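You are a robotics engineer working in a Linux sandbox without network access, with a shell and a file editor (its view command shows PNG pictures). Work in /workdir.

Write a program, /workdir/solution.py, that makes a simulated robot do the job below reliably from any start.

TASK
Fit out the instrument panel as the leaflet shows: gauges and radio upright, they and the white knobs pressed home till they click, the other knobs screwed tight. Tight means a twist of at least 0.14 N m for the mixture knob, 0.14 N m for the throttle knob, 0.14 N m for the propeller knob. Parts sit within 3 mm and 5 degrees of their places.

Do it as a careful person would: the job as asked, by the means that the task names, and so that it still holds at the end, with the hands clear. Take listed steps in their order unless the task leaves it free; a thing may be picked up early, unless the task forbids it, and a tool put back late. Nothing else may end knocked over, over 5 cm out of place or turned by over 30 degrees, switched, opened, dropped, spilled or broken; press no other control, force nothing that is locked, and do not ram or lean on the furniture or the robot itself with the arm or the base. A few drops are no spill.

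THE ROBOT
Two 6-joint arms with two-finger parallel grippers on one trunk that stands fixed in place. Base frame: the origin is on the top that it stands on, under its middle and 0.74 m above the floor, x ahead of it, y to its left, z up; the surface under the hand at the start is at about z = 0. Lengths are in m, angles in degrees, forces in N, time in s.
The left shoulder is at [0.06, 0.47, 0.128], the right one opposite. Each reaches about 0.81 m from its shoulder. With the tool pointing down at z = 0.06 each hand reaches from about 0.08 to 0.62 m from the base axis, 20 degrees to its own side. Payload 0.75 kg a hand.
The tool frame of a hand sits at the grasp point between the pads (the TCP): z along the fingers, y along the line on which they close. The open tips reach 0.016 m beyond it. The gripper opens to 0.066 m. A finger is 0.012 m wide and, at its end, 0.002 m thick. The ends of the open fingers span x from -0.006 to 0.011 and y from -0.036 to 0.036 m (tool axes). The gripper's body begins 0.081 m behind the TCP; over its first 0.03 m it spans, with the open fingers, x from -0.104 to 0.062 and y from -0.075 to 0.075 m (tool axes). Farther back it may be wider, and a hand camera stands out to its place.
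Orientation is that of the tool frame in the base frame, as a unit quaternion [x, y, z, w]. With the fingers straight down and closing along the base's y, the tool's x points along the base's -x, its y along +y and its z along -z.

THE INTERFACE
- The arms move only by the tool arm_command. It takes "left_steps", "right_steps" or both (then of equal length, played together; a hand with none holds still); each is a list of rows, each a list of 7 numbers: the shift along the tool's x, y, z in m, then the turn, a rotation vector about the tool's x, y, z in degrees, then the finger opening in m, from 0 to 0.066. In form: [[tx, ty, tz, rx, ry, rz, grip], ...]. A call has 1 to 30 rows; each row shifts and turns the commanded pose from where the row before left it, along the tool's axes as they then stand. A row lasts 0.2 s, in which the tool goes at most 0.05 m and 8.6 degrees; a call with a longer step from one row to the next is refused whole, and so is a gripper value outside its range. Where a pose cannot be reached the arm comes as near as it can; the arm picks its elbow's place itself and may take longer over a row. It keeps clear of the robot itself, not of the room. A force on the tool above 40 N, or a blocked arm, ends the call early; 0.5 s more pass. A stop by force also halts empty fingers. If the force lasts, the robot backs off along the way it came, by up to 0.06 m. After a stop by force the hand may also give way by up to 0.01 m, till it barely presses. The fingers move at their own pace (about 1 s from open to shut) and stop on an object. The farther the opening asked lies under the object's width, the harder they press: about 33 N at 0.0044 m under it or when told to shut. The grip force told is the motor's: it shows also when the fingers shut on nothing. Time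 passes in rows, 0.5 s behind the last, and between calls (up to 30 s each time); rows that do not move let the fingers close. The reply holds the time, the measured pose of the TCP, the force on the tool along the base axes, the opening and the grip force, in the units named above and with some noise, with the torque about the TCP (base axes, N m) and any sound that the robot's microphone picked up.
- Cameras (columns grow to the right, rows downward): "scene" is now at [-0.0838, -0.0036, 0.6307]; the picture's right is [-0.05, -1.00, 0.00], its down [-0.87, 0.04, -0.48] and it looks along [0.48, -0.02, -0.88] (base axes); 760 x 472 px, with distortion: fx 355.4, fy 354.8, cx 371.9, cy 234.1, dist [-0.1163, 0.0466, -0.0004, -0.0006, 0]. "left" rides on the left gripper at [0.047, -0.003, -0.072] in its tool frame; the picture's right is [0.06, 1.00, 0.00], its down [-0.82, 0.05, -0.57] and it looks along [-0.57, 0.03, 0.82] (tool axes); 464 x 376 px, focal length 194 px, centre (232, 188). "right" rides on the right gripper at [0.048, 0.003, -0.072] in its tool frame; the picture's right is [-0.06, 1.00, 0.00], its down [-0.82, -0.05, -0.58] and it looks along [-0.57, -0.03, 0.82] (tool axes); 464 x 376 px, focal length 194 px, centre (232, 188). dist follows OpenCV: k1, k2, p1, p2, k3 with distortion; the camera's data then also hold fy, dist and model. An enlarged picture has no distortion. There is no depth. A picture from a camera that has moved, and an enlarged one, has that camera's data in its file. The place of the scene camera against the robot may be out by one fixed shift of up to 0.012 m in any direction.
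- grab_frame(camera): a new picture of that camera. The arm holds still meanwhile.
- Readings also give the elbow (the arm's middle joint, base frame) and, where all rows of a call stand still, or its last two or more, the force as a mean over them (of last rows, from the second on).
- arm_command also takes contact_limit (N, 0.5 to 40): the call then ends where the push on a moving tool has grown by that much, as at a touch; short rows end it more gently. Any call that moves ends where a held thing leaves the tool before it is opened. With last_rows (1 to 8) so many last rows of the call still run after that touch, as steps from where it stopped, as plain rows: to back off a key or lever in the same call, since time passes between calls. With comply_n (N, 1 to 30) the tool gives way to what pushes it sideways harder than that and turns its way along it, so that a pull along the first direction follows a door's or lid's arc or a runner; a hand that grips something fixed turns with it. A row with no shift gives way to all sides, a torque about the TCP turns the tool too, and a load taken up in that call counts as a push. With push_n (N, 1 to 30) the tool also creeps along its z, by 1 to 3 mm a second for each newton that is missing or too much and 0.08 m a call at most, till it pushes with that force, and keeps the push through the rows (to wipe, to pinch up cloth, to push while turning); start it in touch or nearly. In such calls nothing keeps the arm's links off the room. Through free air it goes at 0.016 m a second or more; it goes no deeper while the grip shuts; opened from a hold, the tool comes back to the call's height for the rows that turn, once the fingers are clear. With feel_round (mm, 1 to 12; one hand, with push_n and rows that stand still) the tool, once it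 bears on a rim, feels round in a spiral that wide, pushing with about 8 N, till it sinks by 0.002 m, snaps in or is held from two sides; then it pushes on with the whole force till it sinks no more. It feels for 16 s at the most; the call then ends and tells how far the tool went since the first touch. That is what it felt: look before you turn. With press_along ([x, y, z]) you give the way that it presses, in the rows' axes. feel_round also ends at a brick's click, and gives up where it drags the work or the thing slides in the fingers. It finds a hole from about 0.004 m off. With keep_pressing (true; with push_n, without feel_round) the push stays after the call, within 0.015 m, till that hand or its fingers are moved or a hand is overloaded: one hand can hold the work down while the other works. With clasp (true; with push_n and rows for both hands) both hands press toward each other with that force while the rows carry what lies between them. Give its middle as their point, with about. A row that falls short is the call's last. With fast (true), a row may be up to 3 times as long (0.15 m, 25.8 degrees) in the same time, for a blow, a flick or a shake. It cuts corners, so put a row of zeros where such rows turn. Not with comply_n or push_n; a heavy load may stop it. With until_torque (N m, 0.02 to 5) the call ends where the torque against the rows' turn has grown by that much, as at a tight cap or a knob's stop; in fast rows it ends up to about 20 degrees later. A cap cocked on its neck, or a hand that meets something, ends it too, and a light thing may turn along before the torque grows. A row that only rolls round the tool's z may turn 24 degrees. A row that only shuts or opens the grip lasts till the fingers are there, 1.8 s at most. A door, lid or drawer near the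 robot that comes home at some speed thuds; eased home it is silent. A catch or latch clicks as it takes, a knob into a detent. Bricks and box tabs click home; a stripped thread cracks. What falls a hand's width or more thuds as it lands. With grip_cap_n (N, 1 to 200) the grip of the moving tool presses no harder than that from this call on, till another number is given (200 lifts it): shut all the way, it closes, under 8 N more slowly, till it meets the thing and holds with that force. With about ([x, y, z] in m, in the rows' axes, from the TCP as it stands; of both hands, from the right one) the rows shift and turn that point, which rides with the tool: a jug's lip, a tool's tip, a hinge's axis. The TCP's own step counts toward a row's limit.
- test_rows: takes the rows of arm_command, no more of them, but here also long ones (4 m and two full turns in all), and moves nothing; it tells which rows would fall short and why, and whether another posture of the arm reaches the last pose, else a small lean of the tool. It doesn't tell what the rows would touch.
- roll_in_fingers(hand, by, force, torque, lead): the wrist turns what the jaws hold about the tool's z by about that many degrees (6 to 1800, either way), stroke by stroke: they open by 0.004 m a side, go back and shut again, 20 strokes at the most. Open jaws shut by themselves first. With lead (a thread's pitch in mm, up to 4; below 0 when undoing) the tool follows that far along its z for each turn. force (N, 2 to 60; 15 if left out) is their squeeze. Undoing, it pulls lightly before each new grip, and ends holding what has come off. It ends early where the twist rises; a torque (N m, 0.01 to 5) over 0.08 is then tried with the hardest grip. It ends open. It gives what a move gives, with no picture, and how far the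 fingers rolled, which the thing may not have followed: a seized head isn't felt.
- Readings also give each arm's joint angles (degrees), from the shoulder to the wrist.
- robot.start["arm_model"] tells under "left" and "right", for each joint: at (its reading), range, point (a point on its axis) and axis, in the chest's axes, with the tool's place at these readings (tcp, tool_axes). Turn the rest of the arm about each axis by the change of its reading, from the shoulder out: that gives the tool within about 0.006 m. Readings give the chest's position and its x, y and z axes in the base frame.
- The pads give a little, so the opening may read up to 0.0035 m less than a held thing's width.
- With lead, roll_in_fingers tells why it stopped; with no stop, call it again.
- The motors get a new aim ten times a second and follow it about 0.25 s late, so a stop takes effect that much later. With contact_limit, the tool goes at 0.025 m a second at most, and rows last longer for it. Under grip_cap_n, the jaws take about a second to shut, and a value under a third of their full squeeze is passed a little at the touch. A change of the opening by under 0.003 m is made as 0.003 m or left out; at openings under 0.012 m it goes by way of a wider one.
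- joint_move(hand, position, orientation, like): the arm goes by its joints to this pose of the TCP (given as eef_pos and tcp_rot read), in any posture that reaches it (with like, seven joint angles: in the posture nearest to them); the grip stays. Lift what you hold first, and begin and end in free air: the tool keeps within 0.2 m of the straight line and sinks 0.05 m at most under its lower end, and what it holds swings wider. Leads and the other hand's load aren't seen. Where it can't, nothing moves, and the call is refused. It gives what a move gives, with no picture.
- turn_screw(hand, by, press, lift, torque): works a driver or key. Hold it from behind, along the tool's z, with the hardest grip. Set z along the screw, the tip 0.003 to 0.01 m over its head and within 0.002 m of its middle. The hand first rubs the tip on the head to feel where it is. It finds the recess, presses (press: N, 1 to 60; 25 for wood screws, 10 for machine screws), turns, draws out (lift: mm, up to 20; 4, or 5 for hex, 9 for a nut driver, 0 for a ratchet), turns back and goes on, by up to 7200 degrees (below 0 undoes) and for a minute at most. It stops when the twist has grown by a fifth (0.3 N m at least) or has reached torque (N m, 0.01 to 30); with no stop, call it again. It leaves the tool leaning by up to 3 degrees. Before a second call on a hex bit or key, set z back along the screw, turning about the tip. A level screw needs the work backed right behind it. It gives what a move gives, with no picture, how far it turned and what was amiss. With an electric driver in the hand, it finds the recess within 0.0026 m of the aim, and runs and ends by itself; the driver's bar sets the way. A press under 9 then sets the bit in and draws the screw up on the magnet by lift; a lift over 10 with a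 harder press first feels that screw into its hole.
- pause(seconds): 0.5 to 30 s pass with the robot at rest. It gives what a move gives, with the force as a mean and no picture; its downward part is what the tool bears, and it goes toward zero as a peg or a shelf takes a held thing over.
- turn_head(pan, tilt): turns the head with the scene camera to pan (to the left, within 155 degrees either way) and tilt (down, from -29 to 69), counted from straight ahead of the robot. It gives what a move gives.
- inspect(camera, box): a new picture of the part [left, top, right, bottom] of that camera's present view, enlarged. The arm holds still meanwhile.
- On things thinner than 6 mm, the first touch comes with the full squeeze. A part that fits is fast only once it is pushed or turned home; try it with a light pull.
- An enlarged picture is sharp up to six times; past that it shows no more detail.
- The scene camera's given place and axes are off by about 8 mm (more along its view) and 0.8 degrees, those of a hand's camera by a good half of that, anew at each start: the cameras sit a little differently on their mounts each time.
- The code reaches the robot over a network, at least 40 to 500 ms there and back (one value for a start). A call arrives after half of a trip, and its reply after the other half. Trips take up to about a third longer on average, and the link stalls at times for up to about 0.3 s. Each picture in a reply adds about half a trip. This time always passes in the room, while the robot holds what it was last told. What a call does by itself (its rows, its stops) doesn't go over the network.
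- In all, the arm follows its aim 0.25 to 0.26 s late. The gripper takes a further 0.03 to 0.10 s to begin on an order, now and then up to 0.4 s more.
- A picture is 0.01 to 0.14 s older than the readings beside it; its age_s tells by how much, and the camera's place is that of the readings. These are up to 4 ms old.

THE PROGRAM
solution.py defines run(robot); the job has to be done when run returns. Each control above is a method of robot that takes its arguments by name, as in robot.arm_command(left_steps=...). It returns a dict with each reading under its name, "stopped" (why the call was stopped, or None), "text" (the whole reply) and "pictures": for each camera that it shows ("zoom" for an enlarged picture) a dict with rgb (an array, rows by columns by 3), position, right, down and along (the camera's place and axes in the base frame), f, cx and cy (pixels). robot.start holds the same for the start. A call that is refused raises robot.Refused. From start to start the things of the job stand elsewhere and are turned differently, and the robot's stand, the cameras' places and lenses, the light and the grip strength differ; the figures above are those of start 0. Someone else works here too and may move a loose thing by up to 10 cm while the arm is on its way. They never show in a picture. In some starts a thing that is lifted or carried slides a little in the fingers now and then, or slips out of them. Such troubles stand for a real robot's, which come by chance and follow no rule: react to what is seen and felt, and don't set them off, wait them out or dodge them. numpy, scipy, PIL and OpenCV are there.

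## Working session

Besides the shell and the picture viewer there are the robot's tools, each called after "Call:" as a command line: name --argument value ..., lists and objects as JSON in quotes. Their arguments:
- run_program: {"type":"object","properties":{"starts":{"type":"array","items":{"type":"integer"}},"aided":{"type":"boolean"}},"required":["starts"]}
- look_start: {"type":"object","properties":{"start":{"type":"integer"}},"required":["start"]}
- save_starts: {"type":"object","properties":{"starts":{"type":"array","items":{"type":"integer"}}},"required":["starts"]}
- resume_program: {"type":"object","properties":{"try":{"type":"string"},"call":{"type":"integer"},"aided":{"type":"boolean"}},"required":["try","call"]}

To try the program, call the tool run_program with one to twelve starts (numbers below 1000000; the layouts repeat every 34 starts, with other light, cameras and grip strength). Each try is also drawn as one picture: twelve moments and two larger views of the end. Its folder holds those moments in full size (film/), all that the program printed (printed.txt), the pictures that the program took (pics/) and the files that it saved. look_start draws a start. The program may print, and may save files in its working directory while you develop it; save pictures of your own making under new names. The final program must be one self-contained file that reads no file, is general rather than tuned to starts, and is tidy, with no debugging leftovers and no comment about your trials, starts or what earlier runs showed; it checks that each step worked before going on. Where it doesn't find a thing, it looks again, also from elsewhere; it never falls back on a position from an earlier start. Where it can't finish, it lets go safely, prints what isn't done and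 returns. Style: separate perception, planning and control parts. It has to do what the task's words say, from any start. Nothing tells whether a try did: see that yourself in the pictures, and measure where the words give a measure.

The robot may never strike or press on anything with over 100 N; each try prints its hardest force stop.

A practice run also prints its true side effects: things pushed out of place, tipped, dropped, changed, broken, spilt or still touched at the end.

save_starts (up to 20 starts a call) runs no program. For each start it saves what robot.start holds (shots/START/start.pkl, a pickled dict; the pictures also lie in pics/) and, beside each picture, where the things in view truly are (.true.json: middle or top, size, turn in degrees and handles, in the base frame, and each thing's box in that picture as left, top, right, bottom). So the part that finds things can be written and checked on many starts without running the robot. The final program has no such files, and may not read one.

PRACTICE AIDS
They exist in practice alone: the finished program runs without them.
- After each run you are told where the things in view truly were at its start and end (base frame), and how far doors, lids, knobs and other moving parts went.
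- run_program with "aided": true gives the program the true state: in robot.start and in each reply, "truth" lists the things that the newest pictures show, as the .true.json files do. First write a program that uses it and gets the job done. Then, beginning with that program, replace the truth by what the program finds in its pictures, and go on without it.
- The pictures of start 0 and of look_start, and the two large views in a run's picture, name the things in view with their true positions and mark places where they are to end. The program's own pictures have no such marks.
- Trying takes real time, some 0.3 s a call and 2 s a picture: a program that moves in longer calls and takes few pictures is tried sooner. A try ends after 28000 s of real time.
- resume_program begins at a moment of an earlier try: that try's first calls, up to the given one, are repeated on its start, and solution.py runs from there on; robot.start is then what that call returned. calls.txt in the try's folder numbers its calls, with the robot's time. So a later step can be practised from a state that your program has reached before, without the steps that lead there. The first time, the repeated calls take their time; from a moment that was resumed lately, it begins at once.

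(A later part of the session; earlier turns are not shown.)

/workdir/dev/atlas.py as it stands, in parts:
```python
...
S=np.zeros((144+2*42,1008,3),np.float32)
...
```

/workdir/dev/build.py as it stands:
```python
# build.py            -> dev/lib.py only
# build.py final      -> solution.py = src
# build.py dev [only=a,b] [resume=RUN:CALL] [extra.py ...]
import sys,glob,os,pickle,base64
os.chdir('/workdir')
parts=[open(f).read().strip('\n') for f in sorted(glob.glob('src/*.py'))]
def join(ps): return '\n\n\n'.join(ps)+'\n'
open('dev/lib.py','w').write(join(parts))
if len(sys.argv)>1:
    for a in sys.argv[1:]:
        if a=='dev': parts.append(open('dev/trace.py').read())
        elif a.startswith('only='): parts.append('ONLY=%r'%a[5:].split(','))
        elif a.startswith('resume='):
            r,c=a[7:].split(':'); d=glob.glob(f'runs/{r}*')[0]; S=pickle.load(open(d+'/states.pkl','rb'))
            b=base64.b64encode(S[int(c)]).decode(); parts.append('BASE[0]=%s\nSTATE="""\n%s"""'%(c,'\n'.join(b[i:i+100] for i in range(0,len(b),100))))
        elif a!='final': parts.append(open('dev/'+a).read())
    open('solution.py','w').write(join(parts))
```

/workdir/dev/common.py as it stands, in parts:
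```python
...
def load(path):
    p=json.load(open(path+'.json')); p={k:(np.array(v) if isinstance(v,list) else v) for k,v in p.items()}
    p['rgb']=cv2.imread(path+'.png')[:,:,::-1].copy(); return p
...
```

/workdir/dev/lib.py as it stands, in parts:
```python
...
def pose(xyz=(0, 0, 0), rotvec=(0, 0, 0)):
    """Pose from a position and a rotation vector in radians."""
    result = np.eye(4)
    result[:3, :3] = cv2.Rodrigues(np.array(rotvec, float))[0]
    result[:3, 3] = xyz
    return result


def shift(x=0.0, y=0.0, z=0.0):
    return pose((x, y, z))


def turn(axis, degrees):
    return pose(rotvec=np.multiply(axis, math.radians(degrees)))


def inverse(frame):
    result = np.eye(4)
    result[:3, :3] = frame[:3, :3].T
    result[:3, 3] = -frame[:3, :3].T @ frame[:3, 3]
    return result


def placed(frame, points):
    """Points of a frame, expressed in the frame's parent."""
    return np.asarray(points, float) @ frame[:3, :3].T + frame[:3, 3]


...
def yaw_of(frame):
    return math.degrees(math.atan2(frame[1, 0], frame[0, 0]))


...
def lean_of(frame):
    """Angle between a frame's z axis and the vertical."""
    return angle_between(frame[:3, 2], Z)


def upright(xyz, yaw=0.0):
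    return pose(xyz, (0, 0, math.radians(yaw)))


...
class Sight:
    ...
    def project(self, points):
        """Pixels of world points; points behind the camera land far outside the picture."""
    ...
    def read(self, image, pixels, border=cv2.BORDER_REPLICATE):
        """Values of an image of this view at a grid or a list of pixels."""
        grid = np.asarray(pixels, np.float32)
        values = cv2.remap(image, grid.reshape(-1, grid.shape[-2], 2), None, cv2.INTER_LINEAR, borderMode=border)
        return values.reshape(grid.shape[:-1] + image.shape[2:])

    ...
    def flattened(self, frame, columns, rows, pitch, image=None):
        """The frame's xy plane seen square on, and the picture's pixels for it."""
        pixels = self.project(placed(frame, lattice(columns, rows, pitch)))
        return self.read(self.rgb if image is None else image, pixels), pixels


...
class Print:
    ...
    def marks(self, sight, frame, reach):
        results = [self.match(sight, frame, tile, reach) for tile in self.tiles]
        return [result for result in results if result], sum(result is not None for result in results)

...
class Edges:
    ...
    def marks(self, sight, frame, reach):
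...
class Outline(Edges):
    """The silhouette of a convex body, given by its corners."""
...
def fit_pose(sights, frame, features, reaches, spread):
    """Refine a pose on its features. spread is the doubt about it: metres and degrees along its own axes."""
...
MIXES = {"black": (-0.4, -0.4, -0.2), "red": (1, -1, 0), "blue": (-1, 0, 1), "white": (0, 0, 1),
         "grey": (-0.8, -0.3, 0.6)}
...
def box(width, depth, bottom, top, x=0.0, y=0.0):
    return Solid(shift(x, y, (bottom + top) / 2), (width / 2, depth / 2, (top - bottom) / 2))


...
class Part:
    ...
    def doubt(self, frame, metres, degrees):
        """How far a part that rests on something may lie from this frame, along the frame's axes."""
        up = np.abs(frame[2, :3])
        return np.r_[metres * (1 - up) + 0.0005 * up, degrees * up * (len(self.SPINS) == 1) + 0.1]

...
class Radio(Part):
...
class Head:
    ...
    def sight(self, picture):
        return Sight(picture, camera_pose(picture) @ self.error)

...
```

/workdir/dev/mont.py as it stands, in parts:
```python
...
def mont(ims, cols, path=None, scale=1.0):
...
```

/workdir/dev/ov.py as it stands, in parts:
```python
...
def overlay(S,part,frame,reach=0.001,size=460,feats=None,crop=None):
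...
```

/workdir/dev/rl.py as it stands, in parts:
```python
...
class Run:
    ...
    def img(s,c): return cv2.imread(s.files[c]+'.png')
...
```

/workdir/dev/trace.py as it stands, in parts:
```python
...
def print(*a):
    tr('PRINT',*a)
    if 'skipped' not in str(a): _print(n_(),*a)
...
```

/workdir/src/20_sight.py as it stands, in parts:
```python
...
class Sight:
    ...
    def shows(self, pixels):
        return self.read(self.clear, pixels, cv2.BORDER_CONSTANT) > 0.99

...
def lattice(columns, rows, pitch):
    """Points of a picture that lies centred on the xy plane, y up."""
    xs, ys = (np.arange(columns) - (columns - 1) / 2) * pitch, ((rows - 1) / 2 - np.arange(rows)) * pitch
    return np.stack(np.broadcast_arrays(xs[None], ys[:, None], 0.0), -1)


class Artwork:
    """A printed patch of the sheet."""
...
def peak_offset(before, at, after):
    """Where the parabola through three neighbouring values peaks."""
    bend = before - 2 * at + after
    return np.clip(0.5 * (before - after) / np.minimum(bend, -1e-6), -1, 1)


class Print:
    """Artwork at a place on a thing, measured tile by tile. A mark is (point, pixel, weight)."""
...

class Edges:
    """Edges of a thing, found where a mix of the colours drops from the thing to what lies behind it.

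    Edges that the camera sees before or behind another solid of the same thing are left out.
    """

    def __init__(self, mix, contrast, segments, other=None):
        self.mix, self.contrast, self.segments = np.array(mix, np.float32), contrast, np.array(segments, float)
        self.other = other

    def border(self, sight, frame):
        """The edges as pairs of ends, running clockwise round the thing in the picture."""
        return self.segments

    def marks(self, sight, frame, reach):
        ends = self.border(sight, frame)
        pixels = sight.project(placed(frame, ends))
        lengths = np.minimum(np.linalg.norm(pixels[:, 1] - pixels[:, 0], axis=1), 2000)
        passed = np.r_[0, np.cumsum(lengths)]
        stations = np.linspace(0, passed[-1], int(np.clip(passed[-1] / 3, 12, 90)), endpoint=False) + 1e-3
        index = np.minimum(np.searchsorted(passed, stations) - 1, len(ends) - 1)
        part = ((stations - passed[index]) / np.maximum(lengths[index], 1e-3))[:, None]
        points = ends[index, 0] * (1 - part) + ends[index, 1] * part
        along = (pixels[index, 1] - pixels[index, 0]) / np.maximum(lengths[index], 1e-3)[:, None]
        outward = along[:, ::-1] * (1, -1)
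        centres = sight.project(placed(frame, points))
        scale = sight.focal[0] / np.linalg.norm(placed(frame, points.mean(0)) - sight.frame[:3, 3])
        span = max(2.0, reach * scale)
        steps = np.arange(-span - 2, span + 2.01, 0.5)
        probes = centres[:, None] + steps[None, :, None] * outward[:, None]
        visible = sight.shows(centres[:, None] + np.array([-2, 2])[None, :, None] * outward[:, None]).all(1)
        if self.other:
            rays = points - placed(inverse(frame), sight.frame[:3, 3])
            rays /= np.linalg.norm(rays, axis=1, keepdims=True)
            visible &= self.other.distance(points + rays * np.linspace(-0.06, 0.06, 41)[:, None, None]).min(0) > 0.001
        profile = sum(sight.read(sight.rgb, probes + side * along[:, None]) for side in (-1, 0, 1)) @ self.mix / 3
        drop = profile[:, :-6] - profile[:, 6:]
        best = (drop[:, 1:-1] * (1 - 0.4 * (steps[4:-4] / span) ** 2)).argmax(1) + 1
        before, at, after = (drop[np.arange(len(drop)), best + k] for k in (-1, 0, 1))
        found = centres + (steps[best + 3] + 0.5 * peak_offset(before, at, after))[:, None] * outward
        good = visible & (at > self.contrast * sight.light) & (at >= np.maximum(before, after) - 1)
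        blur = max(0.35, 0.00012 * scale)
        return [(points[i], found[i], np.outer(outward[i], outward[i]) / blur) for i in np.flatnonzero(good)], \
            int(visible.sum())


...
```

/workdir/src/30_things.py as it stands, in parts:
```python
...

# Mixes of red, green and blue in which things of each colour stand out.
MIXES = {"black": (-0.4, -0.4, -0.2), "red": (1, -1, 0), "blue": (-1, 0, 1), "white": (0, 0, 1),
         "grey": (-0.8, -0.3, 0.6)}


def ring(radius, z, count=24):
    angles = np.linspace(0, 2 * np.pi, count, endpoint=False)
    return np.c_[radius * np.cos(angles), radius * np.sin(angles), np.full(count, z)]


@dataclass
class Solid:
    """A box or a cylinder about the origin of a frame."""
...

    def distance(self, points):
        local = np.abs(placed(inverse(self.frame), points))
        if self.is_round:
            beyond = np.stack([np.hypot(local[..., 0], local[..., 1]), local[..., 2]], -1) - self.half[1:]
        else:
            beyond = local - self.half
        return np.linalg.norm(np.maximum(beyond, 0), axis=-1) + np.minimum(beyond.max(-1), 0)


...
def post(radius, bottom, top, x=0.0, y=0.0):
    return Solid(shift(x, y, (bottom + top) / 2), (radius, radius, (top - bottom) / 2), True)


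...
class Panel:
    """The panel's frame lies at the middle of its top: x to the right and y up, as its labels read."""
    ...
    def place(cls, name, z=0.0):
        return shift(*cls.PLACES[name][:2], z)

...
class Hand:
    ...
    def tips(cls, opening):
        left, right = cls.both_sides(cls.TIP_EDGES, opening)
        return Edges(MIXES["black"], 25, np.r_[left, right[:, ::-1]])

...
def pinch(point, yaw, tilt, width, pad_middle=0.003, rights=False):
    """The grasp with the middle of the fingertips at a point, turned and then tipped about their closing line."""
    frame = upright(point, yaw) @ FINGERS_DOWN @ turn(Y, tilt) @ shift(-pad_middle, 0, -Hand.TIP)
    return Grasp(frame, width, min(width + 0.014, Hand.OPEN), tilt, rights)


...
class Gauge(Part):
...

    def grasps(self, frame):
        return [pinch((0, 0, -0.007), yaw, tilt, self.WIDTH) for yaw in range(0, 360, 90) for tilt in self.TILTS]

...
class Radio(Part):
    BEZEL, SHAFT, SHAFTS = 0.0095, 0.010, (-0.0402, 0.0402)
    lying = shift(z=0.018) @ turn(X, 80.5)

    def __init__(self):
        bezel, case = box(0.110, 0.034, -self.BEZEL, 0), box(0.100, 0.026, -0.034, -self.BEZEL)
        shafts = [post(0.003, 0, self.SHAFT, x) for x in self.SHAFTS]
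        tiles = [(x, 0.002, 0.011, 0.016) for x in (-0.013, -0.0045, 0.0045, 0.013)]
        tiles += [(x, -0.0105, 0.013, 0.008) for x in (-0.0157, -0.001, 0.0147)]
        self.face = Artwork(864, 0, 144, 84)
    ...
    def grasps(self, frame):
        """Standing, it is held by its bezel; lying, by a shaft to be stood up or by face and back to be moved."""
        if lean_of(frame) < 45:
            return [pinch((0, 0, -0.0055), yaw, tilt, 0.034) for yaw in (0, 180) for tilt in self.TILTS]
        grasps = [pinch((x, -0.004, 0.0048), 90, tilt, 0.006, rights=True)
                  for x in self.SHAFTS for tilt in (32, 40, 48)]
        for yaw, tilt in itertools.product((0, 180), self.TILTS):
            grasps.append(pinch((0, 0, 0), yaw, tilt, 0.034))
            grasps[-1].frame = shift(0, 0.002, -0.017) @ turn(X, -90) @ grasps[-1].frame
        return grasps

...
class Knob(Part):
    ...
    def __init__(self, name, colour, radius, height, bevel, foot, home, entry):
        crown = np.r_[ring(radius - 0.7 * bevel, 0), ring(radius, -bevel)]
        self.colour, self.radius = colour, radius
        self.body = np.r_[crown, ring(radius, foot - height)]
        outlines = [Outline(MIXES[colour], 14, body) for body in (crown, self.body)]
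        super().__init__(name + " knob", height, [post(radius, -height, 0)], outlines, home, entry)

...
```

Call:
resume_program --try "015_start4" --call 272 --aided true

```text
start 4: the program ran to its end; ended at 391 s after 59 calls; force stops 1, the hardest at 40 N; side effects: none; picture: runs/016_start4/film.png
truly, at the start (base frame, m): airspeed gauge middle [0.382, 0.288, 0.017], turned 134.0 degrees; horizon gauge middle [0.223, 0.311, 0.023], turned 70.0 degrees; altitude gauge middle [0.413, 0.455, 0.02], turned -32.0 degrees; turn gauge middle [0.545, 0.312, 0.018], turned -26.0 degrees; heading gauge middle [0.279, 0.456, 0.021], turned -145.0 degrees; climb gauge middle [0.108, 0.28, 0.015], turned -80.0 degrees; radio module middle [0.196, -0.347, 0.016], turned 83.0 degrees; radio knob middle [0.394, -0.17, 0.007], turned 45.0 degrees; radio knob middle [0.312, -0.225, 0.007], turned -78.0 degrees; mixture knob middle [0.451, -0.098, 0.01], turned -129.0 degrees; throttle knob middle [0.479, -0.15, 0.01], turned 23.0 degrees; propeller knob middle [0.178, -0.189, 0.01], turned -165.0 degrees; leaflet middle [0.633, -0.001, 0.133], turned -83.0 degrees
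truly, at the end (base frame, m): airspeed gauge middle [0.366, 0.168, 0.047], turned -90.0 degrees; horizon gauge middle [0.366, 0.092, 0.041], turned -91.0 degrees; altitude gauge middle [0.366, 0.016, 0.044], turned -90.0 degrees; turn gauge middle [0.288, 0.168, 0.045], turned -90.0 degrees; heading gauge middle [0.288, 0.092, 0.042], turned -90.0 degrees; climb gauge middle [0.288, 0.016, 0.048], turned -90.0 degrees; radio module middle [0.21, -0.353, 0.023], turned 5.0 degrees; radio knob middle [0.394, -0.17, 0.007], turned 45.0 degrees; radio knob middle [0.312, -0.225, 0.007], turned -78.0 degrees; mixture knob middle [0.451, -0.098, 0.01], turned -129.0 degrees; throttle knob middle [0.479, -0.15, 0.01], turned 23.0 degrees; propeller knob middle [0.178, -0.189, 0.01], turned -165.0 degrees
```

```bash
cd /workdir/dev; cat ../runs/016*/trace.txt | grep -v travel | cut -c1-130 | tr '\n' ';' | sed 's/  */ /g'; echo; python3 rl.py 016 0-59
```

```text
 3 view radio 60 45; 5 view radio 90 0; 7 view radio 270 20; 9 view radio 0 20; 11 view tuning knob 0 -20; 13 view tuning knob 0 0; 15 view tuning knob 0 25; 17 view tuning knob 90 0; 19 view tuning knob 180 0; 21 view tuning knob 180 25; 23 pick_up; 25 measure radio 23/61 (214 -355 18.1 y84 l80.4) moved [1.6 -0.6 -0.3 -0.9 -0.0 -0.4]; 29 settle [1.8 0.8 1.2 0.3 -0.4 -0.0]; 30 grip 0 -> 0.0046; 32 put_down; 32 carry_over; 37 let_go; 39 grip 0.02 -> 0.0199; 43 view radio 90 0; 45 view radio 90 25; 47 view radio 180 -25; 49 view radio 180 0; 52 view radio 270 -25; 54 view radio 270 0; 56 view radio 0 0; 58 view radio 0 25; 59 END t=391 real 314;
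```

View /workdir/tmp/m.png

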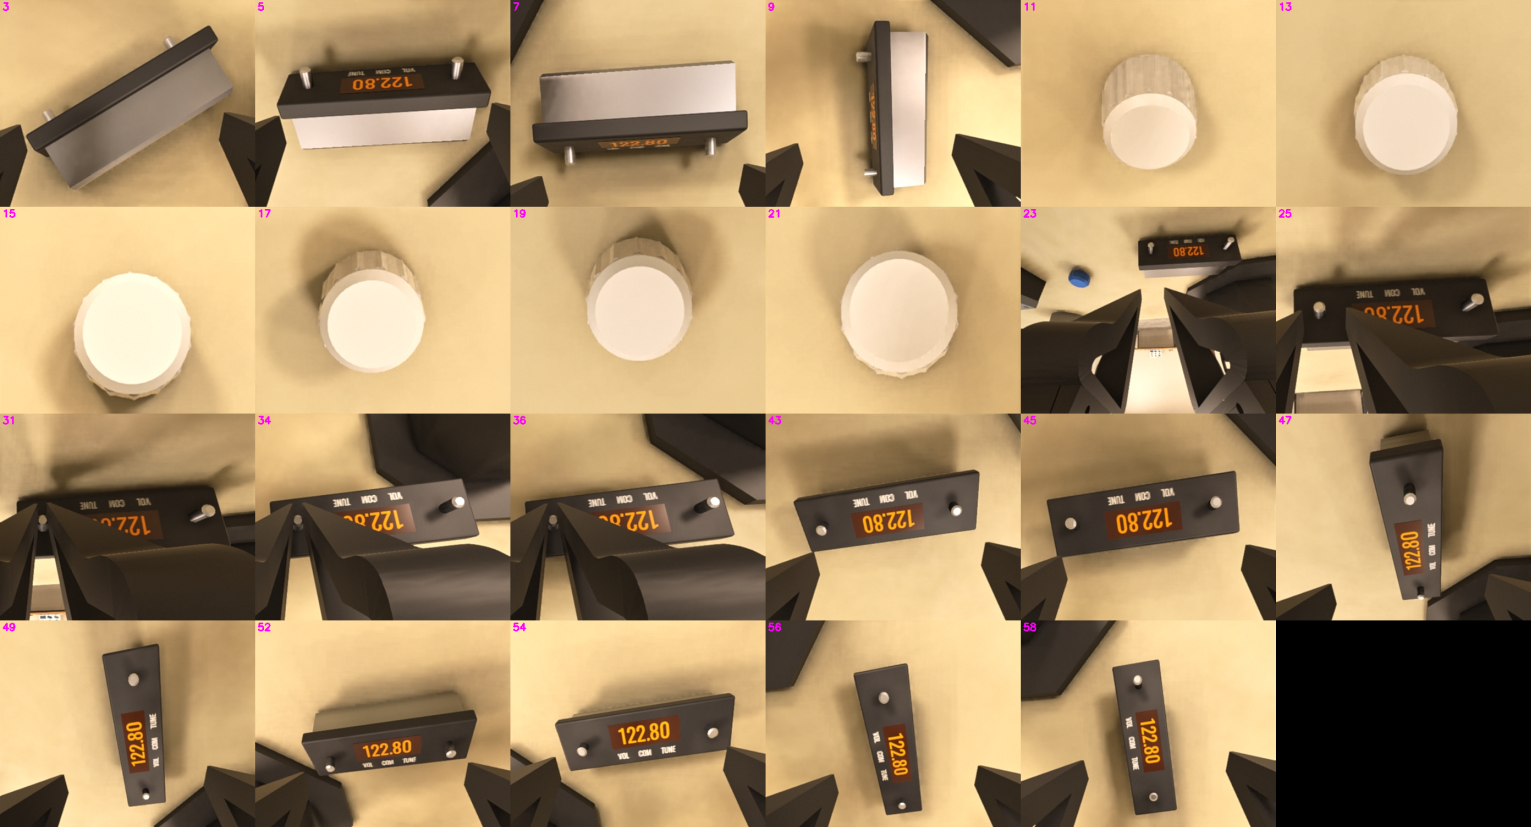

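```bash
cd /workdir/dev; cat > t_radio3.py <<'E'
from ov import *
R=Run('016'); rad=Radio()
def cbox(w,d,z0,z1,c):
    h=np.array([w/2,d/2,(z1-z0)/2]); P=[]
    for s in itertools.product((-1,1),repeat=3):
        for k in range(3):
            v=h-c; v[k]=h[k]; P.append(v*s+(0,0,(z0+z1)/2))
    return np.array(P)
def feats(p):
    t,c,w,d,h,W,D=p
    return [Outline(MIXES['black'],25,cbox(W,D,-t,0,c),box(w,d,-h,-t)),Outline(MIXES['grey'],14,cbox(w,d,-h,-t,0.0003),box(W,D,-t,0))]
p=np.array([.0095,.0008,.1,.026,.034,.11,.034]); calls=[3,5,7,9,43,45,47,49,52,54,56,58]; S={c:R.sight(c) for c in calls}
F={c:R.S[c]['fits'][0][1] for c in calls}
for c in calls:
    if c>40: F[c]=upright((.2125,-.359,.034),5)
    F[c]=fit_pose([S[c]],F[c],feats(p),(.006,.003,.002,.001),rad.doubt(F[c],.004,3)).frame
for it in range(4):
    # marks as (feature, pixel, normal): residual = distance of the pixel to the projected hull
    M=[(c,k,np.array([m[1] for m in ft.marks(S[c],F[c],.001)[0]])) for c in calls for k,ft in enumerate(feats(p))]
    F0=dict(F)
    def res(v):
        fs=feats(v[:7]); r=[]
        for c,k,px in M:
            T=F0[c]@pose(*v[7+6*calls.index(c):][:6].reshape(2,3))
            if len(px):
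                hull=cv2.convexHull(S[c].project(placed(T,fs[k].segments)).astype(np.float32))[:,0].astype(float)
                pr=S[c].project(placed(T,fs[k].segments)); idx=cv2.convexHull(pr.astype(np.float32),returnPoints=False).ravel(); a=pr[idx]; b=np.roll(a,-1,0); n=(b-a)[:,::-1]*(1,-1); n/=np.linalg.norm(n,axis=1,keepdims=True)
                r.append(((px[:,None]-a)*n).sum(-1).max(1)/0.5)
        for c in calls:
            T=F0[c]@pose(*v[7+6*calls.index(c):][:6].reshape(2,3)); r.append([(lean_of(T)-(0 if c>40 else 80.5))/(0.3 if c>40 else 1),T[2,0]/0.005]); r.append(v[7+6*calls.index(c):][:6]/np.r_[[.01]*3,[.1]*3])
        r.append((v[5:7]-(.11,.034))/(1e-5,3e-4))
        return np.concatenate(r)
    v=least_squares(res,np.r_[p,np.zeros(6*len(calls))],loss='cauchy',x_scale=1e-3,max_nfev=12,diff_step=None).x; p=v[:7]
    for i,c in enumerate(calls): F[c]=F0[c]@pose(*v[7+6*i:][:6].reshape(2,3))
    print(p*1000,np.median(abs(res(v))))
for c in calls: print(c,F[c][:3,3]*1000,round(yaw_of(F[c]),1),round(lean_of(F[c]),1))
pickle.dump((p,F),open('radio_fit.pkl','wb'))
mont([overlay(S[c],rad,F[c],feats=feats(p),size=380) for c in calls],4,'/workdir/tmp/m.png',1)
E
python3 t_radio3.py
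```

```text
[  9.5208   0.9754 100.5122  26.3413  34.3252 110.0001  33.8061] 0.19145584407385763
[  9.6806   1.1046 100.0484  27.6528  34.2323 110.0001  33.7934] 0.17801926557479142
[  9.7185   1.1197  99.9082  28.1594  34.1512 110.0001  33.7917] 0.18038729174518853
[  9.7324   1.1365  99.7748  28.5657  34.0806 110.0001  33.7923] 0.18108701154983464
3 [ 214.5036 -354.9245   17.8903] 83.0 78.1
5 [ 214.5039 -353.9867   19.0014] 83.6 80.0
7 [ 214.2045 -354.6487   18.2064] 83.0 81.8
9 [ 213.403  -354.5237   18.2692] 83.1 81.5
43 [ 216.5322 -358.98     36.0315] 5.0 0.0
45 [ 215.9245 -359.2938   35.3841] 4.9 0.3
47 [ 212.1781 -359.6502   36.4207] 5.1 0.0
49 [ 216.2975 -359.191    36.6052] 5.1 0.2
52 [ 216.0577 -359.4806   35.7315] 5.0 1.1
54 [ 216.7659 -360.5437   35.5459] 3.5 2.5
56 [ 216.5617 -359.1089   36.476 ] 5.0 0.0
58 [ 216.7599 -359.2116   35.7583] 5.0 0.0
```

View /workdir/tmp/m.png

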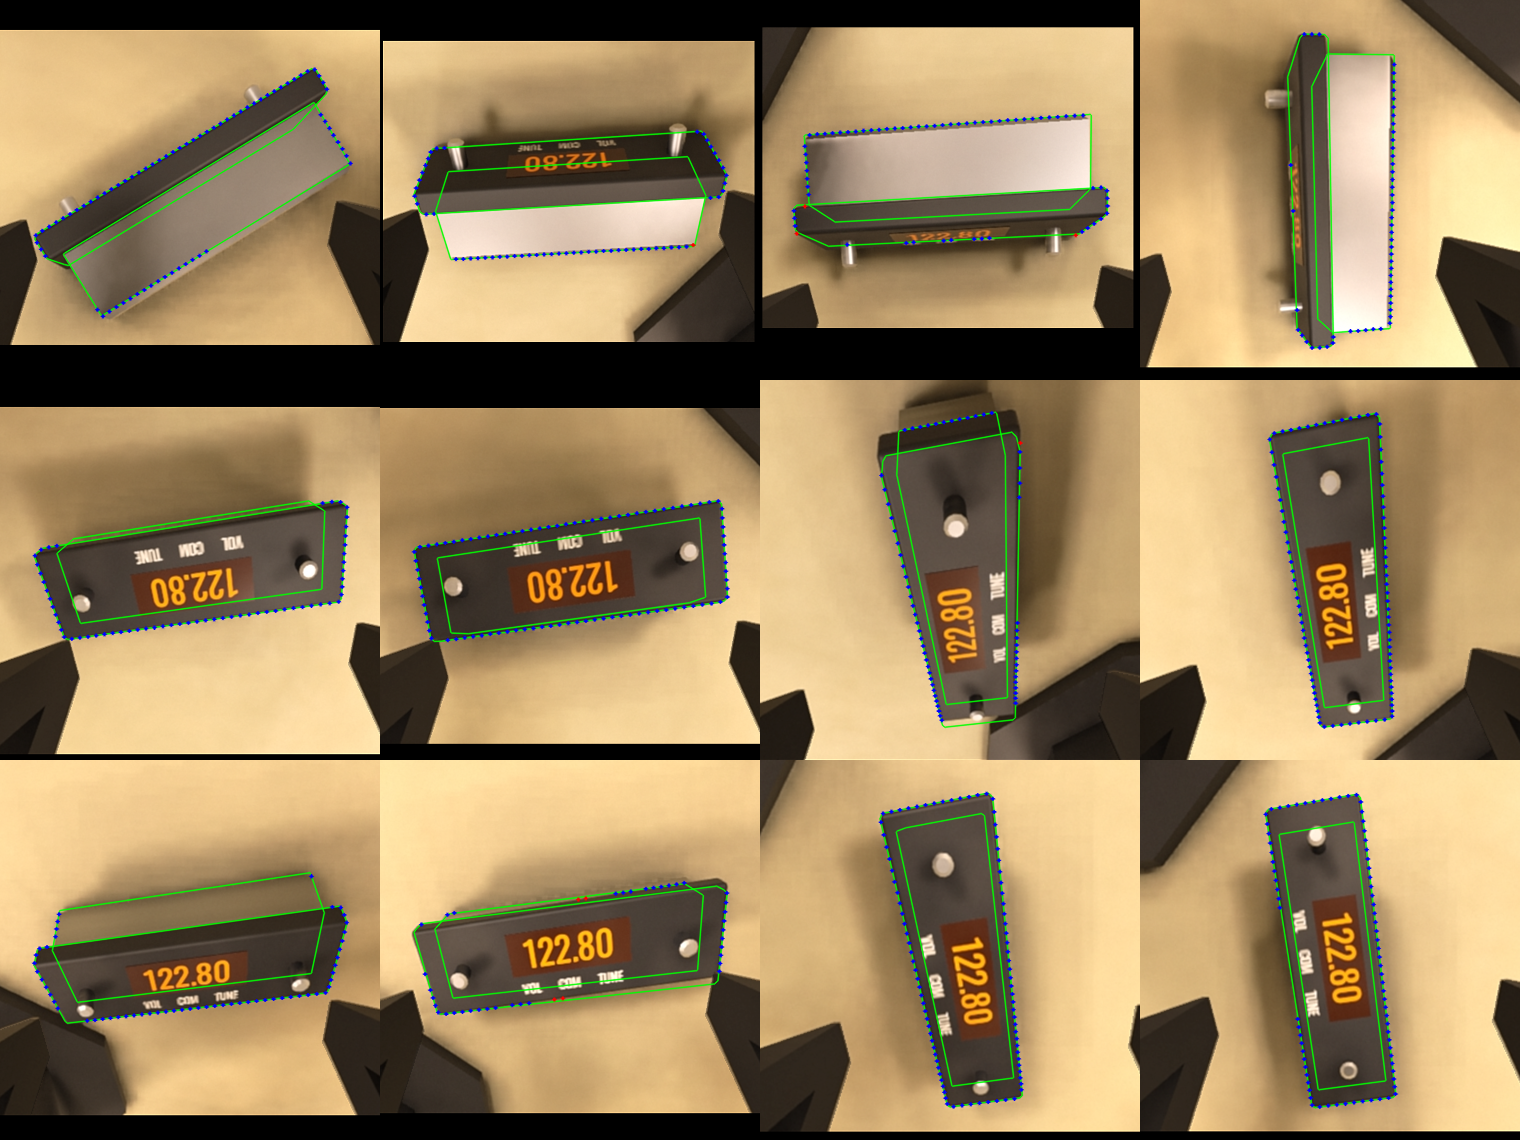

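```bash
cd /workdir/dev; cat > t_radio4.py <<'E'
exec(open('t_radio3.py').read().split("p=np.array")[0])
p=np.array([.010,.001,.1,.026,.036,.11,.034]); calls=[3,5,7,9,43,45,47,49,52,54,56,58]; S={c:R.sight(c) for c in calls}
_,F=pickle.load(open('radio_fit.pkl','rb'))
for c in calls:
    if c>40: F[c]=fit_pose([S[c]],upright((.2163,-.3592,.036),5),feats(p)[:1],(.002,.001,.001),(.002,.002,.001,.2,.2,.5)).frame
    else: F[c]=fit_pose([S[c]],F[c],feats(p),(.002,.001,.001),(.002,.002,.001,1,.2,.5)).frame
    print(c,F[c][:3,3]*1000,round(yaw_of(F[c]),1),round(lean_of(F[c]),1))
st=[c for c in calls if c>40]
def tex(c,z,cx=0,cy=0,w=.048,h=.03,pitch=1/6000): return S[c].flattened(F[c]@shift(cx,cy,z),round(w/pitch),round(h/pitch),pitch)[0]
def nrm(a): a=a-a.mean((0,1)); return a/a.std()
for nm,kw in(('display',dict(cy=.003,w=.036,h=.012)),('words',dict(cy=-.0105,w=.046,h=.007))):
    print(nm,[(z,round(float(np.mean([nrm(tex(c,z/1000,**kw)) for c in st],0).var()),3)) for z in(-.5,0,.3,.6,.9,1.2,1.6)])
for sx in(-.04,.04):
    best=[]
    for z in np.arange(.008,.0131,.0005):
        T=np.mean([np.minimum(tex(c,z,sx,0,.012,.012)[...,1],150) for c in st],0); m=T>125; ys,xs=np.nonzero(m)
        best.append((round(z*1000,1),round(float(T.var())),round((xs.mean()-35.5)/6+sx*1000,2),round(-(ys.mean()-35.5)/6,2),round(math.sqrt(m.sum()/math.pi)/6,2)))
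    print(best)
pickle.dump((p,F),open('radio_fit2.pkl','wb'))
ims=[overlay(S[c],rad,F[c],feats=feats(p),size=380) for c in (3,5,7,9,47,52)]
for z in(0.0003,.010):
    T=np.mean([tex(c,z,0,0,.114,.038,1/3333) for c in st],0); ims.append(np.pad(T[...,::-1].astype(np.uint8),((0,380-T.shape[0]),(0,380-T.shape[1]),(0,0))))
mont(ims,4,'/workdir/tmp/m.png',1)
E
python3 t_radio4.py; cat atlas.py
```

```text
3 [ 213.7816 -354.8125   19.0037] 83.5 78.6
5 [ 214.5399 -354.0367   18.2247] 83.6 79.3
7 [ 214.6639 -355.8744   15.3373] 82.9 83.9
9 [ 214.7482 -354.5301   18.4989] 83.1 80.6
43 [ 216.5362 -358.9473   35.7259] 5.0 0.1
45 [ 215.9257 -359.3009   35.0111] 5.0 0.4
47 [ 216.236  -359.2782   35.6062] 5.1 0.1
49 [ 216.3467 -359.2044   35.9956] 5.1 0.1
52 [ 216.0833 -359.854    35.538 ] 5.0 0.1
54 [ 216.5819 -359.4757   35.8993] 5.0 0.1
56 [ 216.5592 -359.1459   35.7706] 5.0 0.3
58 [ 216.7401 -359.2437   35.4168] 5.0 0.1
display [(-0.5, 0.633), (0, 0.802), (0.3, 0.894), (0.6, 0.956), (0.9, 0.971), (1.2, 0.938), (1.6, 0.839)]
words [(-0.5, 0.883), (0, 0.959), (0.3, 0.98), (0.6, 0.974), (0.9, 0.943), (1.2, 0.898), (1.6, 0.831)]
[(np.float64(8.0), 983, np.float64(-40.59), np.float64(0.05), 2.84), (np.float64(8.5), 1035, np.float64(-40.4), np.float64(0.11), 2.93), (np.float64(9.0), 1050, np.float64(-40.21), np.float64(0.16), 2.98), (np.float64(9.5), 1017, np.float64(-40.06), np.float64(0.24), 2.97), (np.float64(10.0), 946, np.float64(-39.93), np.float64(0.32), 2.92), (np.float64(10.5), 854, np.float64(-39.78), np.float64(0.38), 2.88), (np.float64(11.0), 754, np.float64(-39.64), np.float64(0.43), 2.83), (np.float64(11.5), 663, np.float64(-39.5), np.float64(0.49), 2.75), (np.float64(12.0), 588, np.float64(-39.37), np.float64(0.54), 2.71), (np.float64(12.5), 526, np.float64(-39.26), np.float64(0.57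), 2.65), (np.float64(13.0), 476, np.float64(-39.13), np.float64(0.59), 2.55)]
[(np.float64(8.0), 1256, np.float64(40.27), np.float64(-0.1), 2.9), (np.float64(8.5), 1357, np.float64(40.18), np.float64(-0.04), 2.99), (np.float64(9.0), 1401, np.float64(40.14), np.float64(0.03), 3.04), (np.float64(9.5), 1358, np.float64(40.08), np.float64(0.08), 3.02), (np.float64(10.0), 1252, np.float64(39.98), np.float64(0.14), 2.96), (np.float64(10.5), 1120, np.float64(39.87), np.float64(0.23), 2.86), (np.float64(11.0), 983, np.float64(39.77), np.float64(0.32), 2.76), (np.float64(11.5), 853, np.float64(39.67), np.float64(0.38), 2.62), (np.float64(12.0), 737, np.float64(39.58), np.float64(0.43), 2.47), (np.float64(12.5), 637, np.float64(39.42), np.float64(0.36), 2.33), (np.float64(13.0), 554, np.float64(39.22), np.float64(0.21), 2.16)]
# builds the artwork sheet: dials (row 0), labels (rows below), radio face
from trk import *
import base64, io, textwrap
from PIL import Image
RES=1/3000
def down(img,res,x,y,w,h,centre=(0,0)):
    a=Art(img,res,centre); nx,ny=round(w/RES),round(h/RES); H,W=img.shape[:2]
    b=cv2.GaussianBlur(img.astype(np.float32),(0,0),0.25*RES/res)
    u=(x+(np.arange(nx)-(nx-1)/2)*RES)/res+(W-1)/2; v=(-y+(np.arange(ny)-(ny-1)/2)*RES)/res+(H-1)/2
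    U,V=np.meshgrid(u.astype(np.float32),v.astype(np.float32)); return cv2.remap(b,U,V,cv2.INTER_LINEAR)
S=np.zeros((144+2*42,1008,3),np.float32)
for i,n in enumerate(['airspeed','horizon','altitude','turn','heading','climb']):
    k=[k for k in DIAL if k.startswith(n)][0]
    t=down(DIAL[k].img,0.000125,0,0,.048,.048); yy,xx=np.mgrid[:144,:144]; r=np.hypot(xx-71.5,yy-71.5)/3
    ring=np.median(t[(r>23.2)&(r<24)],0); white=np.percentile(t[r<22].min(1),99.5)
    dark=np.percentile(t[r<22],15,axis=0) if n!='horizon' else ring*0.6
    t=np.clip((t-dark)/(white-dark),0,1)*235; t[r>23.3]=0
    t[t.max(2)<45]=0
    S[:144,144*i:144*i+144]=t
for i,(n,(x,y,w)) in enumerate(LAB.items()):
    t=down(PAN.img,0.000125,x,y,.048,.014).mean(2); bg=np.percentile(t,25); fg=np.percentile(t,98)
    t=np.clip((t-bg)/(fg-bg),0,1); t[t<0.15]=0; t[:,np.abs(np.arange(144)-71.5)/3000>w/2+.001]=0
    r,c=divmod(i,6); S[144+42*r:186+42*r,144*c:144*c+144]=t[...,None]*235
if os.path.exists('radio_face.png'):
    t=cv2.imread('radio_face.png')[:,:,::-1].astype(np.float32); S[:t.shape[0],864:]=t
px=S.reshape(-1,3); 
grey=np.array([[v]*3 for v in (0,60,120,180,235)],np.float32)
cen=np.array([(40,140,215),(130,62,18),(230,125,0),(30,170,60),(230,200,0),(200,35,35),(218,218,168),(140,195,232),(180,150,125)],np.float32)
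pal=np.r_[grey,cen]; idx=((px[:,None]-pal[None])**2).sum(2); idx[(px.max(1)-px.min(1))<35,5:]=1e9; idx[(px.max(1)-px.min(1))>65,:5]=1e9; idx=idx.argmin(1).reshape(S.shape[:2]).astype(np.uint8)
im=Image.fromarray(idx,'P'); im.putpalette(pal.round().astype(np.uint8).ravel().tolist()); buf=io.BytesIO(); im.save(buf,'PNG',optimize=True,bits=4)
open('../tmp/atlas.png','wb').write(buf.getvalue()); s=base64.b64encode(buf.getvalue()).decode(); print(len(s),S.shape)
open('../src/90_sheet.py','w').write('# The printing on the dials, the panel and the radio, as one PNG sheet at three pixels a millimetre.\nSHEET = """\n'+'\n'.join(textwrap.wrap(s,120))+'\n"""\n')
cv2.imwrite('../tmp/m.png',cv2.resize(cv2.imread('../tmp/atlas.png'),None,fx=1.8,fy=1.8,interpolation=cv2.INTER_CUBIC))
```

View /workdir/tmp/m.png

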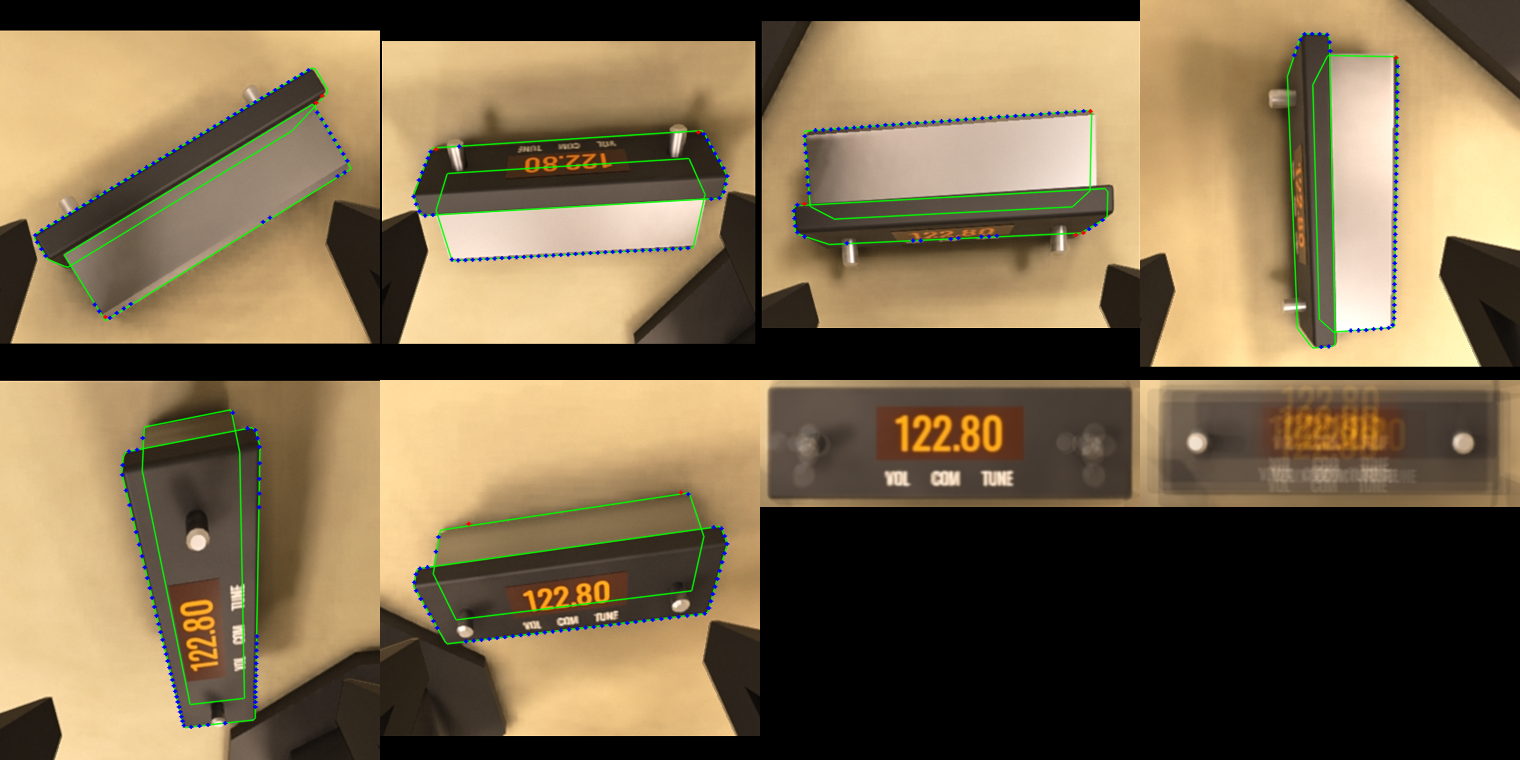

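```bash
cd /workdir/dev; cat > mkface.py <<'E'
exec(open('t_radio3.py').read().split("p=np.array")[0])
p,F=pickle.load(open('radio_fit2.pkl','rb')); st=[43,45,49,54,56,58]; S={c:R.sight(c) for c in st}
def tex(z): return np.mean([S[c].flattened(F[c]@shift(0,0,z),144,84,1/3000)[0] for c in st],0)
d,w=tex(.00085),tex(.0004); y=((83/2)-np.arange(84))/3
out=np.zeros((84,144,3),np.float32)
g=w.mean(2); t=np.clip((g-np.median(g[y<-7.5]))/(np.percentile(g[y<-7.5],99)-np.median(g[y<-7.5])),0,1); t[t<.15]=0; out[y<-6.5]=(t[...,None]*235)[y<-6.5]
digit=d[...,1]>118; win=(d[...,0]-d[...,2]>42)
disp=np.where(digit[...,None],(230,125,0),np.where(win[...,None],(60,20,10),0)); out[y>=-6.5]=disp[y>=-6.5]
cv2.imwrite('radio_face.png',out[...,::-1]); print(np.median(d[digit],0),np.median(d[win&~digit],0),np.median(d[~win],0))
ys,xs=np.nonzero(digit&(y>-6.5)[:,None]); print((xs.min()-71.5)/3,(xs.max()-71.5)/3,y[ys.min()],y[ys.max()])
m=(t>.5)&(y<-6.5)[:,None]; ys,xs=np.nonzero(m); u=np.unique(xs); print([(round((a-71.5)/3,1)) for a in np.r_[u[0],u[:-1][np.diff(u)>5],u[1:][np.diff(u)>5],u[-1]]],y[ys.min()],y[ys.max()])
E
python3 mkface.py; sed -i 's/(180,150,125)\]/(180,150,125),(60,20,10)]/' atlas.py; cp ../src/90_sheet.py ../tmp/90_old.py; python3 atlas.py
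cd ..; python3 - <<'E'
def sub(f,a,b):
    s=open(f).read(); assert a in s,(f,a); open(f,'w').write(s.replace(a,b,1))
s=open('src/20_sight.py').read()
i=s.index('class Edges:'); j=s.index('@dataclass\nclass Fit')
s=s[:i]+'''class Edges:
    """Edges of a thing, found where its mix of colours drops away outward; with no mix, wherever the colour changes.

    Edges that the camera sees before or behind another solid of the same thing are left out.
    """

    def __init__(self, mix, contrast, segments, other=None):
        self.mix, self.contrast, self.segments, self.other = mix, contrast, np.array(segments, float), other

    def border(self, sight, frame):
        """The edges as pairs of ends, running clockwise round the thing in the picture."""
        return self.segments

    def stations(self, sight, frame):
        """Points spread evenly along the edges, and the edges' direction in the picture there."""
        ends = self.border(sight, frame)
        pixels = sight.project(placed(frame, ends))
        lengths = np.linalg.norm(pixels[:, 1] - pixels[:, 0], axis=1).clip(1e-3, 2000)
        passed = np.r_[0, np.cumsum(lengths)]
        stations = np.linspace(0, passed[-1], int(np.clip(passed[-1] / 3, 12, 120)), endpoint=False) + 1e-4
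        index = np.searchsorted(passed, stations) - 1
        part = ((stations - passed[index]) / lengths[index])[:, None]
        return (ends[index, 0] * (1 - part) + ends[index, 1] * part,
                (pixels[index, 1] - pixels[index, 0]) / lengths[index, None])

    def marks(self, sight, frame, reach):
        points, along = self.stations(sight, frame)
        centres, outward = sight.project(placed(frame, points)), along[:, ::-1] * (1, -1)
        visible = sight.shows(centres[:, None] + np.array([-2, 2])[:, None] * outward[:, None]).all(1)
        rays = points - placed(inverse(frame), sight.frame[:3, 3])
        ranges = np.linalg.norm(rays, axis=1, keepdims=True)
        if self.other:
            passing = points + rays / ranges * np.linspace(-0.06, 0.06, 41)[:, None, None]
            visible &= self.other.distance(passing).min(0) > 0.001
        if not visible.any():
            return [], 0
        points, along, centres, outward = (values[visible] for values in (points, along, centres, outward))
        scale = sight.focal[0] / ranges.mean()
        span = max(2.0, reach * scale)
        steps = np.arange(-math.ceil(span) - 3, span + 3.01, 0.5)
        probes = centres[:, None] + steps[:, None] * outward[:, None]
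        profile = sum(sight.read(sight.rgb, probes + side * along[:, None]) for side in (-1, 0, 1)) / 3
        change = (profile[:, :-6] - profile[:, 6:]) / (self.contrast * sight.light)
        drop = np.linalg.norm(change, axis=2) if self.mix is None else change @ self.mix
        steps = steps[3:-3]
        expected = outward @ self.common_shift(drop, steps, outward, span)
        near = np.abs(steps[1:-1] - expected[:, None]) <= max(1.5, 0.4 * span)
        best = np.where(near, drop[:, 1:-1], -np.inf).argmax(1) + 1
        before, at, after = (drop[np.arange(len(drop)), best + k] for k in (-1, 0, 1))
        found = centres + (steps[best] + 0.5 * peak_offset(before, at, after))[:, None] * outward
        good = np.flatnonzero(at >= np.maximum(np.maximum(before, after) - 0.03, 1))
        blur = max(0.35, 0.00012 * scale)
        return [(points[i], found[i], np.outer(outward[i], outward[i]) / blur) for i in good], len(points)

    @staticmethod
    def common_shift(drop, steps, outward, span):
        """The shift in the picture that lays most of the edges on a drop."""
        shifts = lattice(41, 41, span / 20).reshape(-1, 3)[:, :2]
        shifts = shifts[np.linalg.norm(shifts, axis=1) <= span]
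        columns = np.round((shifts @ outward.T - steps[0]) / 0.5).astype(int)
        strengths = np.maximum(drop, 0)[np.arange(len(drop)), columns]
        scores = (strengths / (strengths + 2)).mean(1) * (1 - 0.15 * (shifts ** 2).sum(1) / span ** 2)
        return shifts[scores.argmax()]


class Outline(Edges):
    """The silhouette of a convex body, given by its corners, and those of some smaller bodies within it."""

    def __init__(self, mix, contrast, corners, other=None, inner=()):
        super().__init__(mix, contrast, corners, other)
        self.bodies = [self.segments, *inner]

    def border(self, sight, frame):
        rims = [body[cv2.convexHull(sight.project(placed(frame, body)).astype(np.float32), returnPoints=False).ravel()]
                for body in self.bodies]
        return np.concatenate([np.stack([rim, np.roll(rim, -1, 0)], 1) for rim in rims])


'''+s[j:]
open('src/20_sight.py','w').write(s)
f='src/30_things.py'
sub(f,'''# Mixes of red, green and blue in which things of each colour stand out.
MIXES = {"black": (-0.4, -0.4, -0.2), "red": (1, -1, 0), "blue": (-1, 0, 1), "white": (0, 0, 1),
         "grey": (-0.8, -0.3, 0.6)}
''','''# Mixes of red, green and blue in which black and grey things stand out.
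BLACK, GREY = np.array([-0.4, -0.4, -0.2]), np.array([-0.8, -0.3, 0.6])
''')
sub(f,'MIXES["black"], 25, np.r_','BLACK, 25, np.r_')
sub(f,'''    def distance(self, points):''','''    def bevelled(self, bevel):
        """The corners of the box with its edges bevelled."""
        signs = np.array(list(itertools.product((-1, 1), repeat=3)))
        return placed(self.frame, np.concatenate([signs * (self.half - bevel * (1 - axis)) for axis in np.eye(3)]))

    def distance(self, points):''')
s=open(f).read()
i=s.index('    BEZEL, SHAFT, SHAFTS'); j=s.index('    def grasps(self, frame):\n        """Standing')
s=s[:i]+'''    BEZEL, SHAFT, SHAFTS = 0.010, 0.010, (-0.040, 0.040)
    lying = shift(z=0.0182) @ turn(X, 80.5)

    def __init__(self):
        bezel, case = box(0.110, 0.034, -self.BEZEL, 0), box(0.100, 0.026, -0.036, -self.BEZEL)
        shafts = [post(0.003, 0, self.SHAFT, x) for x in self.SHAFTS]
        self.face = Artwork(864, 0, 144, 84)
        digits = [(x, 0.003, 0.012, 0.015) for x in (-0.0125, -0.004, 0.004, 0.0125)]
        words = [(x, -0.0105, 0.012, 0.007) for x in (-0.0157, -0.0012, 0.0145)]
        features = [Print(self.face, (0, 0, 0.00085), digits), Print(self.face, (0, 0, 0.0004), words),
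                    Outline(BLACK, 12, bezel.bevelled(0.001), case), Outline(GREY, 12, case.bevelled(0.001), bezel)]
        super().__init__("radio", 0.036, [bezel, case, *shafts], features,
                         Panel.place("radio", self.BEZEL), 0.036 - self.BEZEL)

'''+s[j:]
open(f,'w').write(s)
sub(f,'shift(0, 0.002, -0.017)','shift(0, 0.002, -0.018)')
sub(f,'''            grasps.append(pinch((0, 0, 0), yaw, tilt, 0.034))''','''            grasps.append(pinch((0, 0, 0), yaw, tilt, self.height))''')
sub(f,'''        crown = np.r_[ring(radius - 0.7 * bevel, 0), ring(radius, -bevel)]
        self.colour, self.radius = colour, radius
        self.body = np.r_[crown, ring(radius, foot - height)]
        outlines = [Outline(MIXES[colour], 14, body) for body in (crown, self.body)]
        super().__init__(name + " knob", height, [post(radius, -height, 0)], outlines, home, entry)''','''        top = ring(radius - bevel, 0)
        crown = np.r_[top, ring(radius, -bevel)]
        self.colour, self.radius = colour, radius
        self.body = np.r_[crown, ring(radius, foot - height)]
        outline = Outline(None, 10, self.body, inner=(crown, top))
        super().__init__(name + " knob", height, [post(radius, -height, 0)], [outline], home, entry)''')
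E
cd dev; python3 build.py; cat > t_kn2.py <<'E'
from ov import *
R=Run('015'); ims=[]
for n in('tuning','mixture','propeller','throttle'):
    cs=[c for c,d in R.S.items() if any(f[0].startswith(n) for f in d.get('fits',[])) and 'tool' in d]; print(n,cs)
    for c in cs[1:3]+cs[4:5]+cs[-1:]: im=cv2.resize(R.img(c),(385,312)); cv2.putText(im,str(c),(4,18),0,0.6,(255,0,255),2); ims.append(im)
mont(ims,4,'/workdir/tmp/m2.png',1)
E
python3 t_kn2.py
```

```text
[237.1649 174.3898  34.0542] [95.235  49.5578 26.1562] [82.1434 69.4172 60.0638]
-15.833333333333334 15.166666666666666 8.166666666666666 -2.1666666666666665
[np.float64(-19.2), np.float64(-12.2), np.float64(2.8), np.float64(-5.5), np.float64(9.8), np.float64(18.5)] -8.5 -12.5
21432 (228, 1008, 3)
tuning [659, 661, 665, 670, 678, 685, 693, 695, 707]
mixture [713, 715, 718, 721, 729, 733]
propeller [787, 789, 795, 798, 806, 810]
throttle [865, 867, 870, 873, 878, 882][ WARN:0@0.422] global loadsave.cpp:1063 imwrite_ Unsupported depth image for selected encoder is fallbacked to CV_8U.
```

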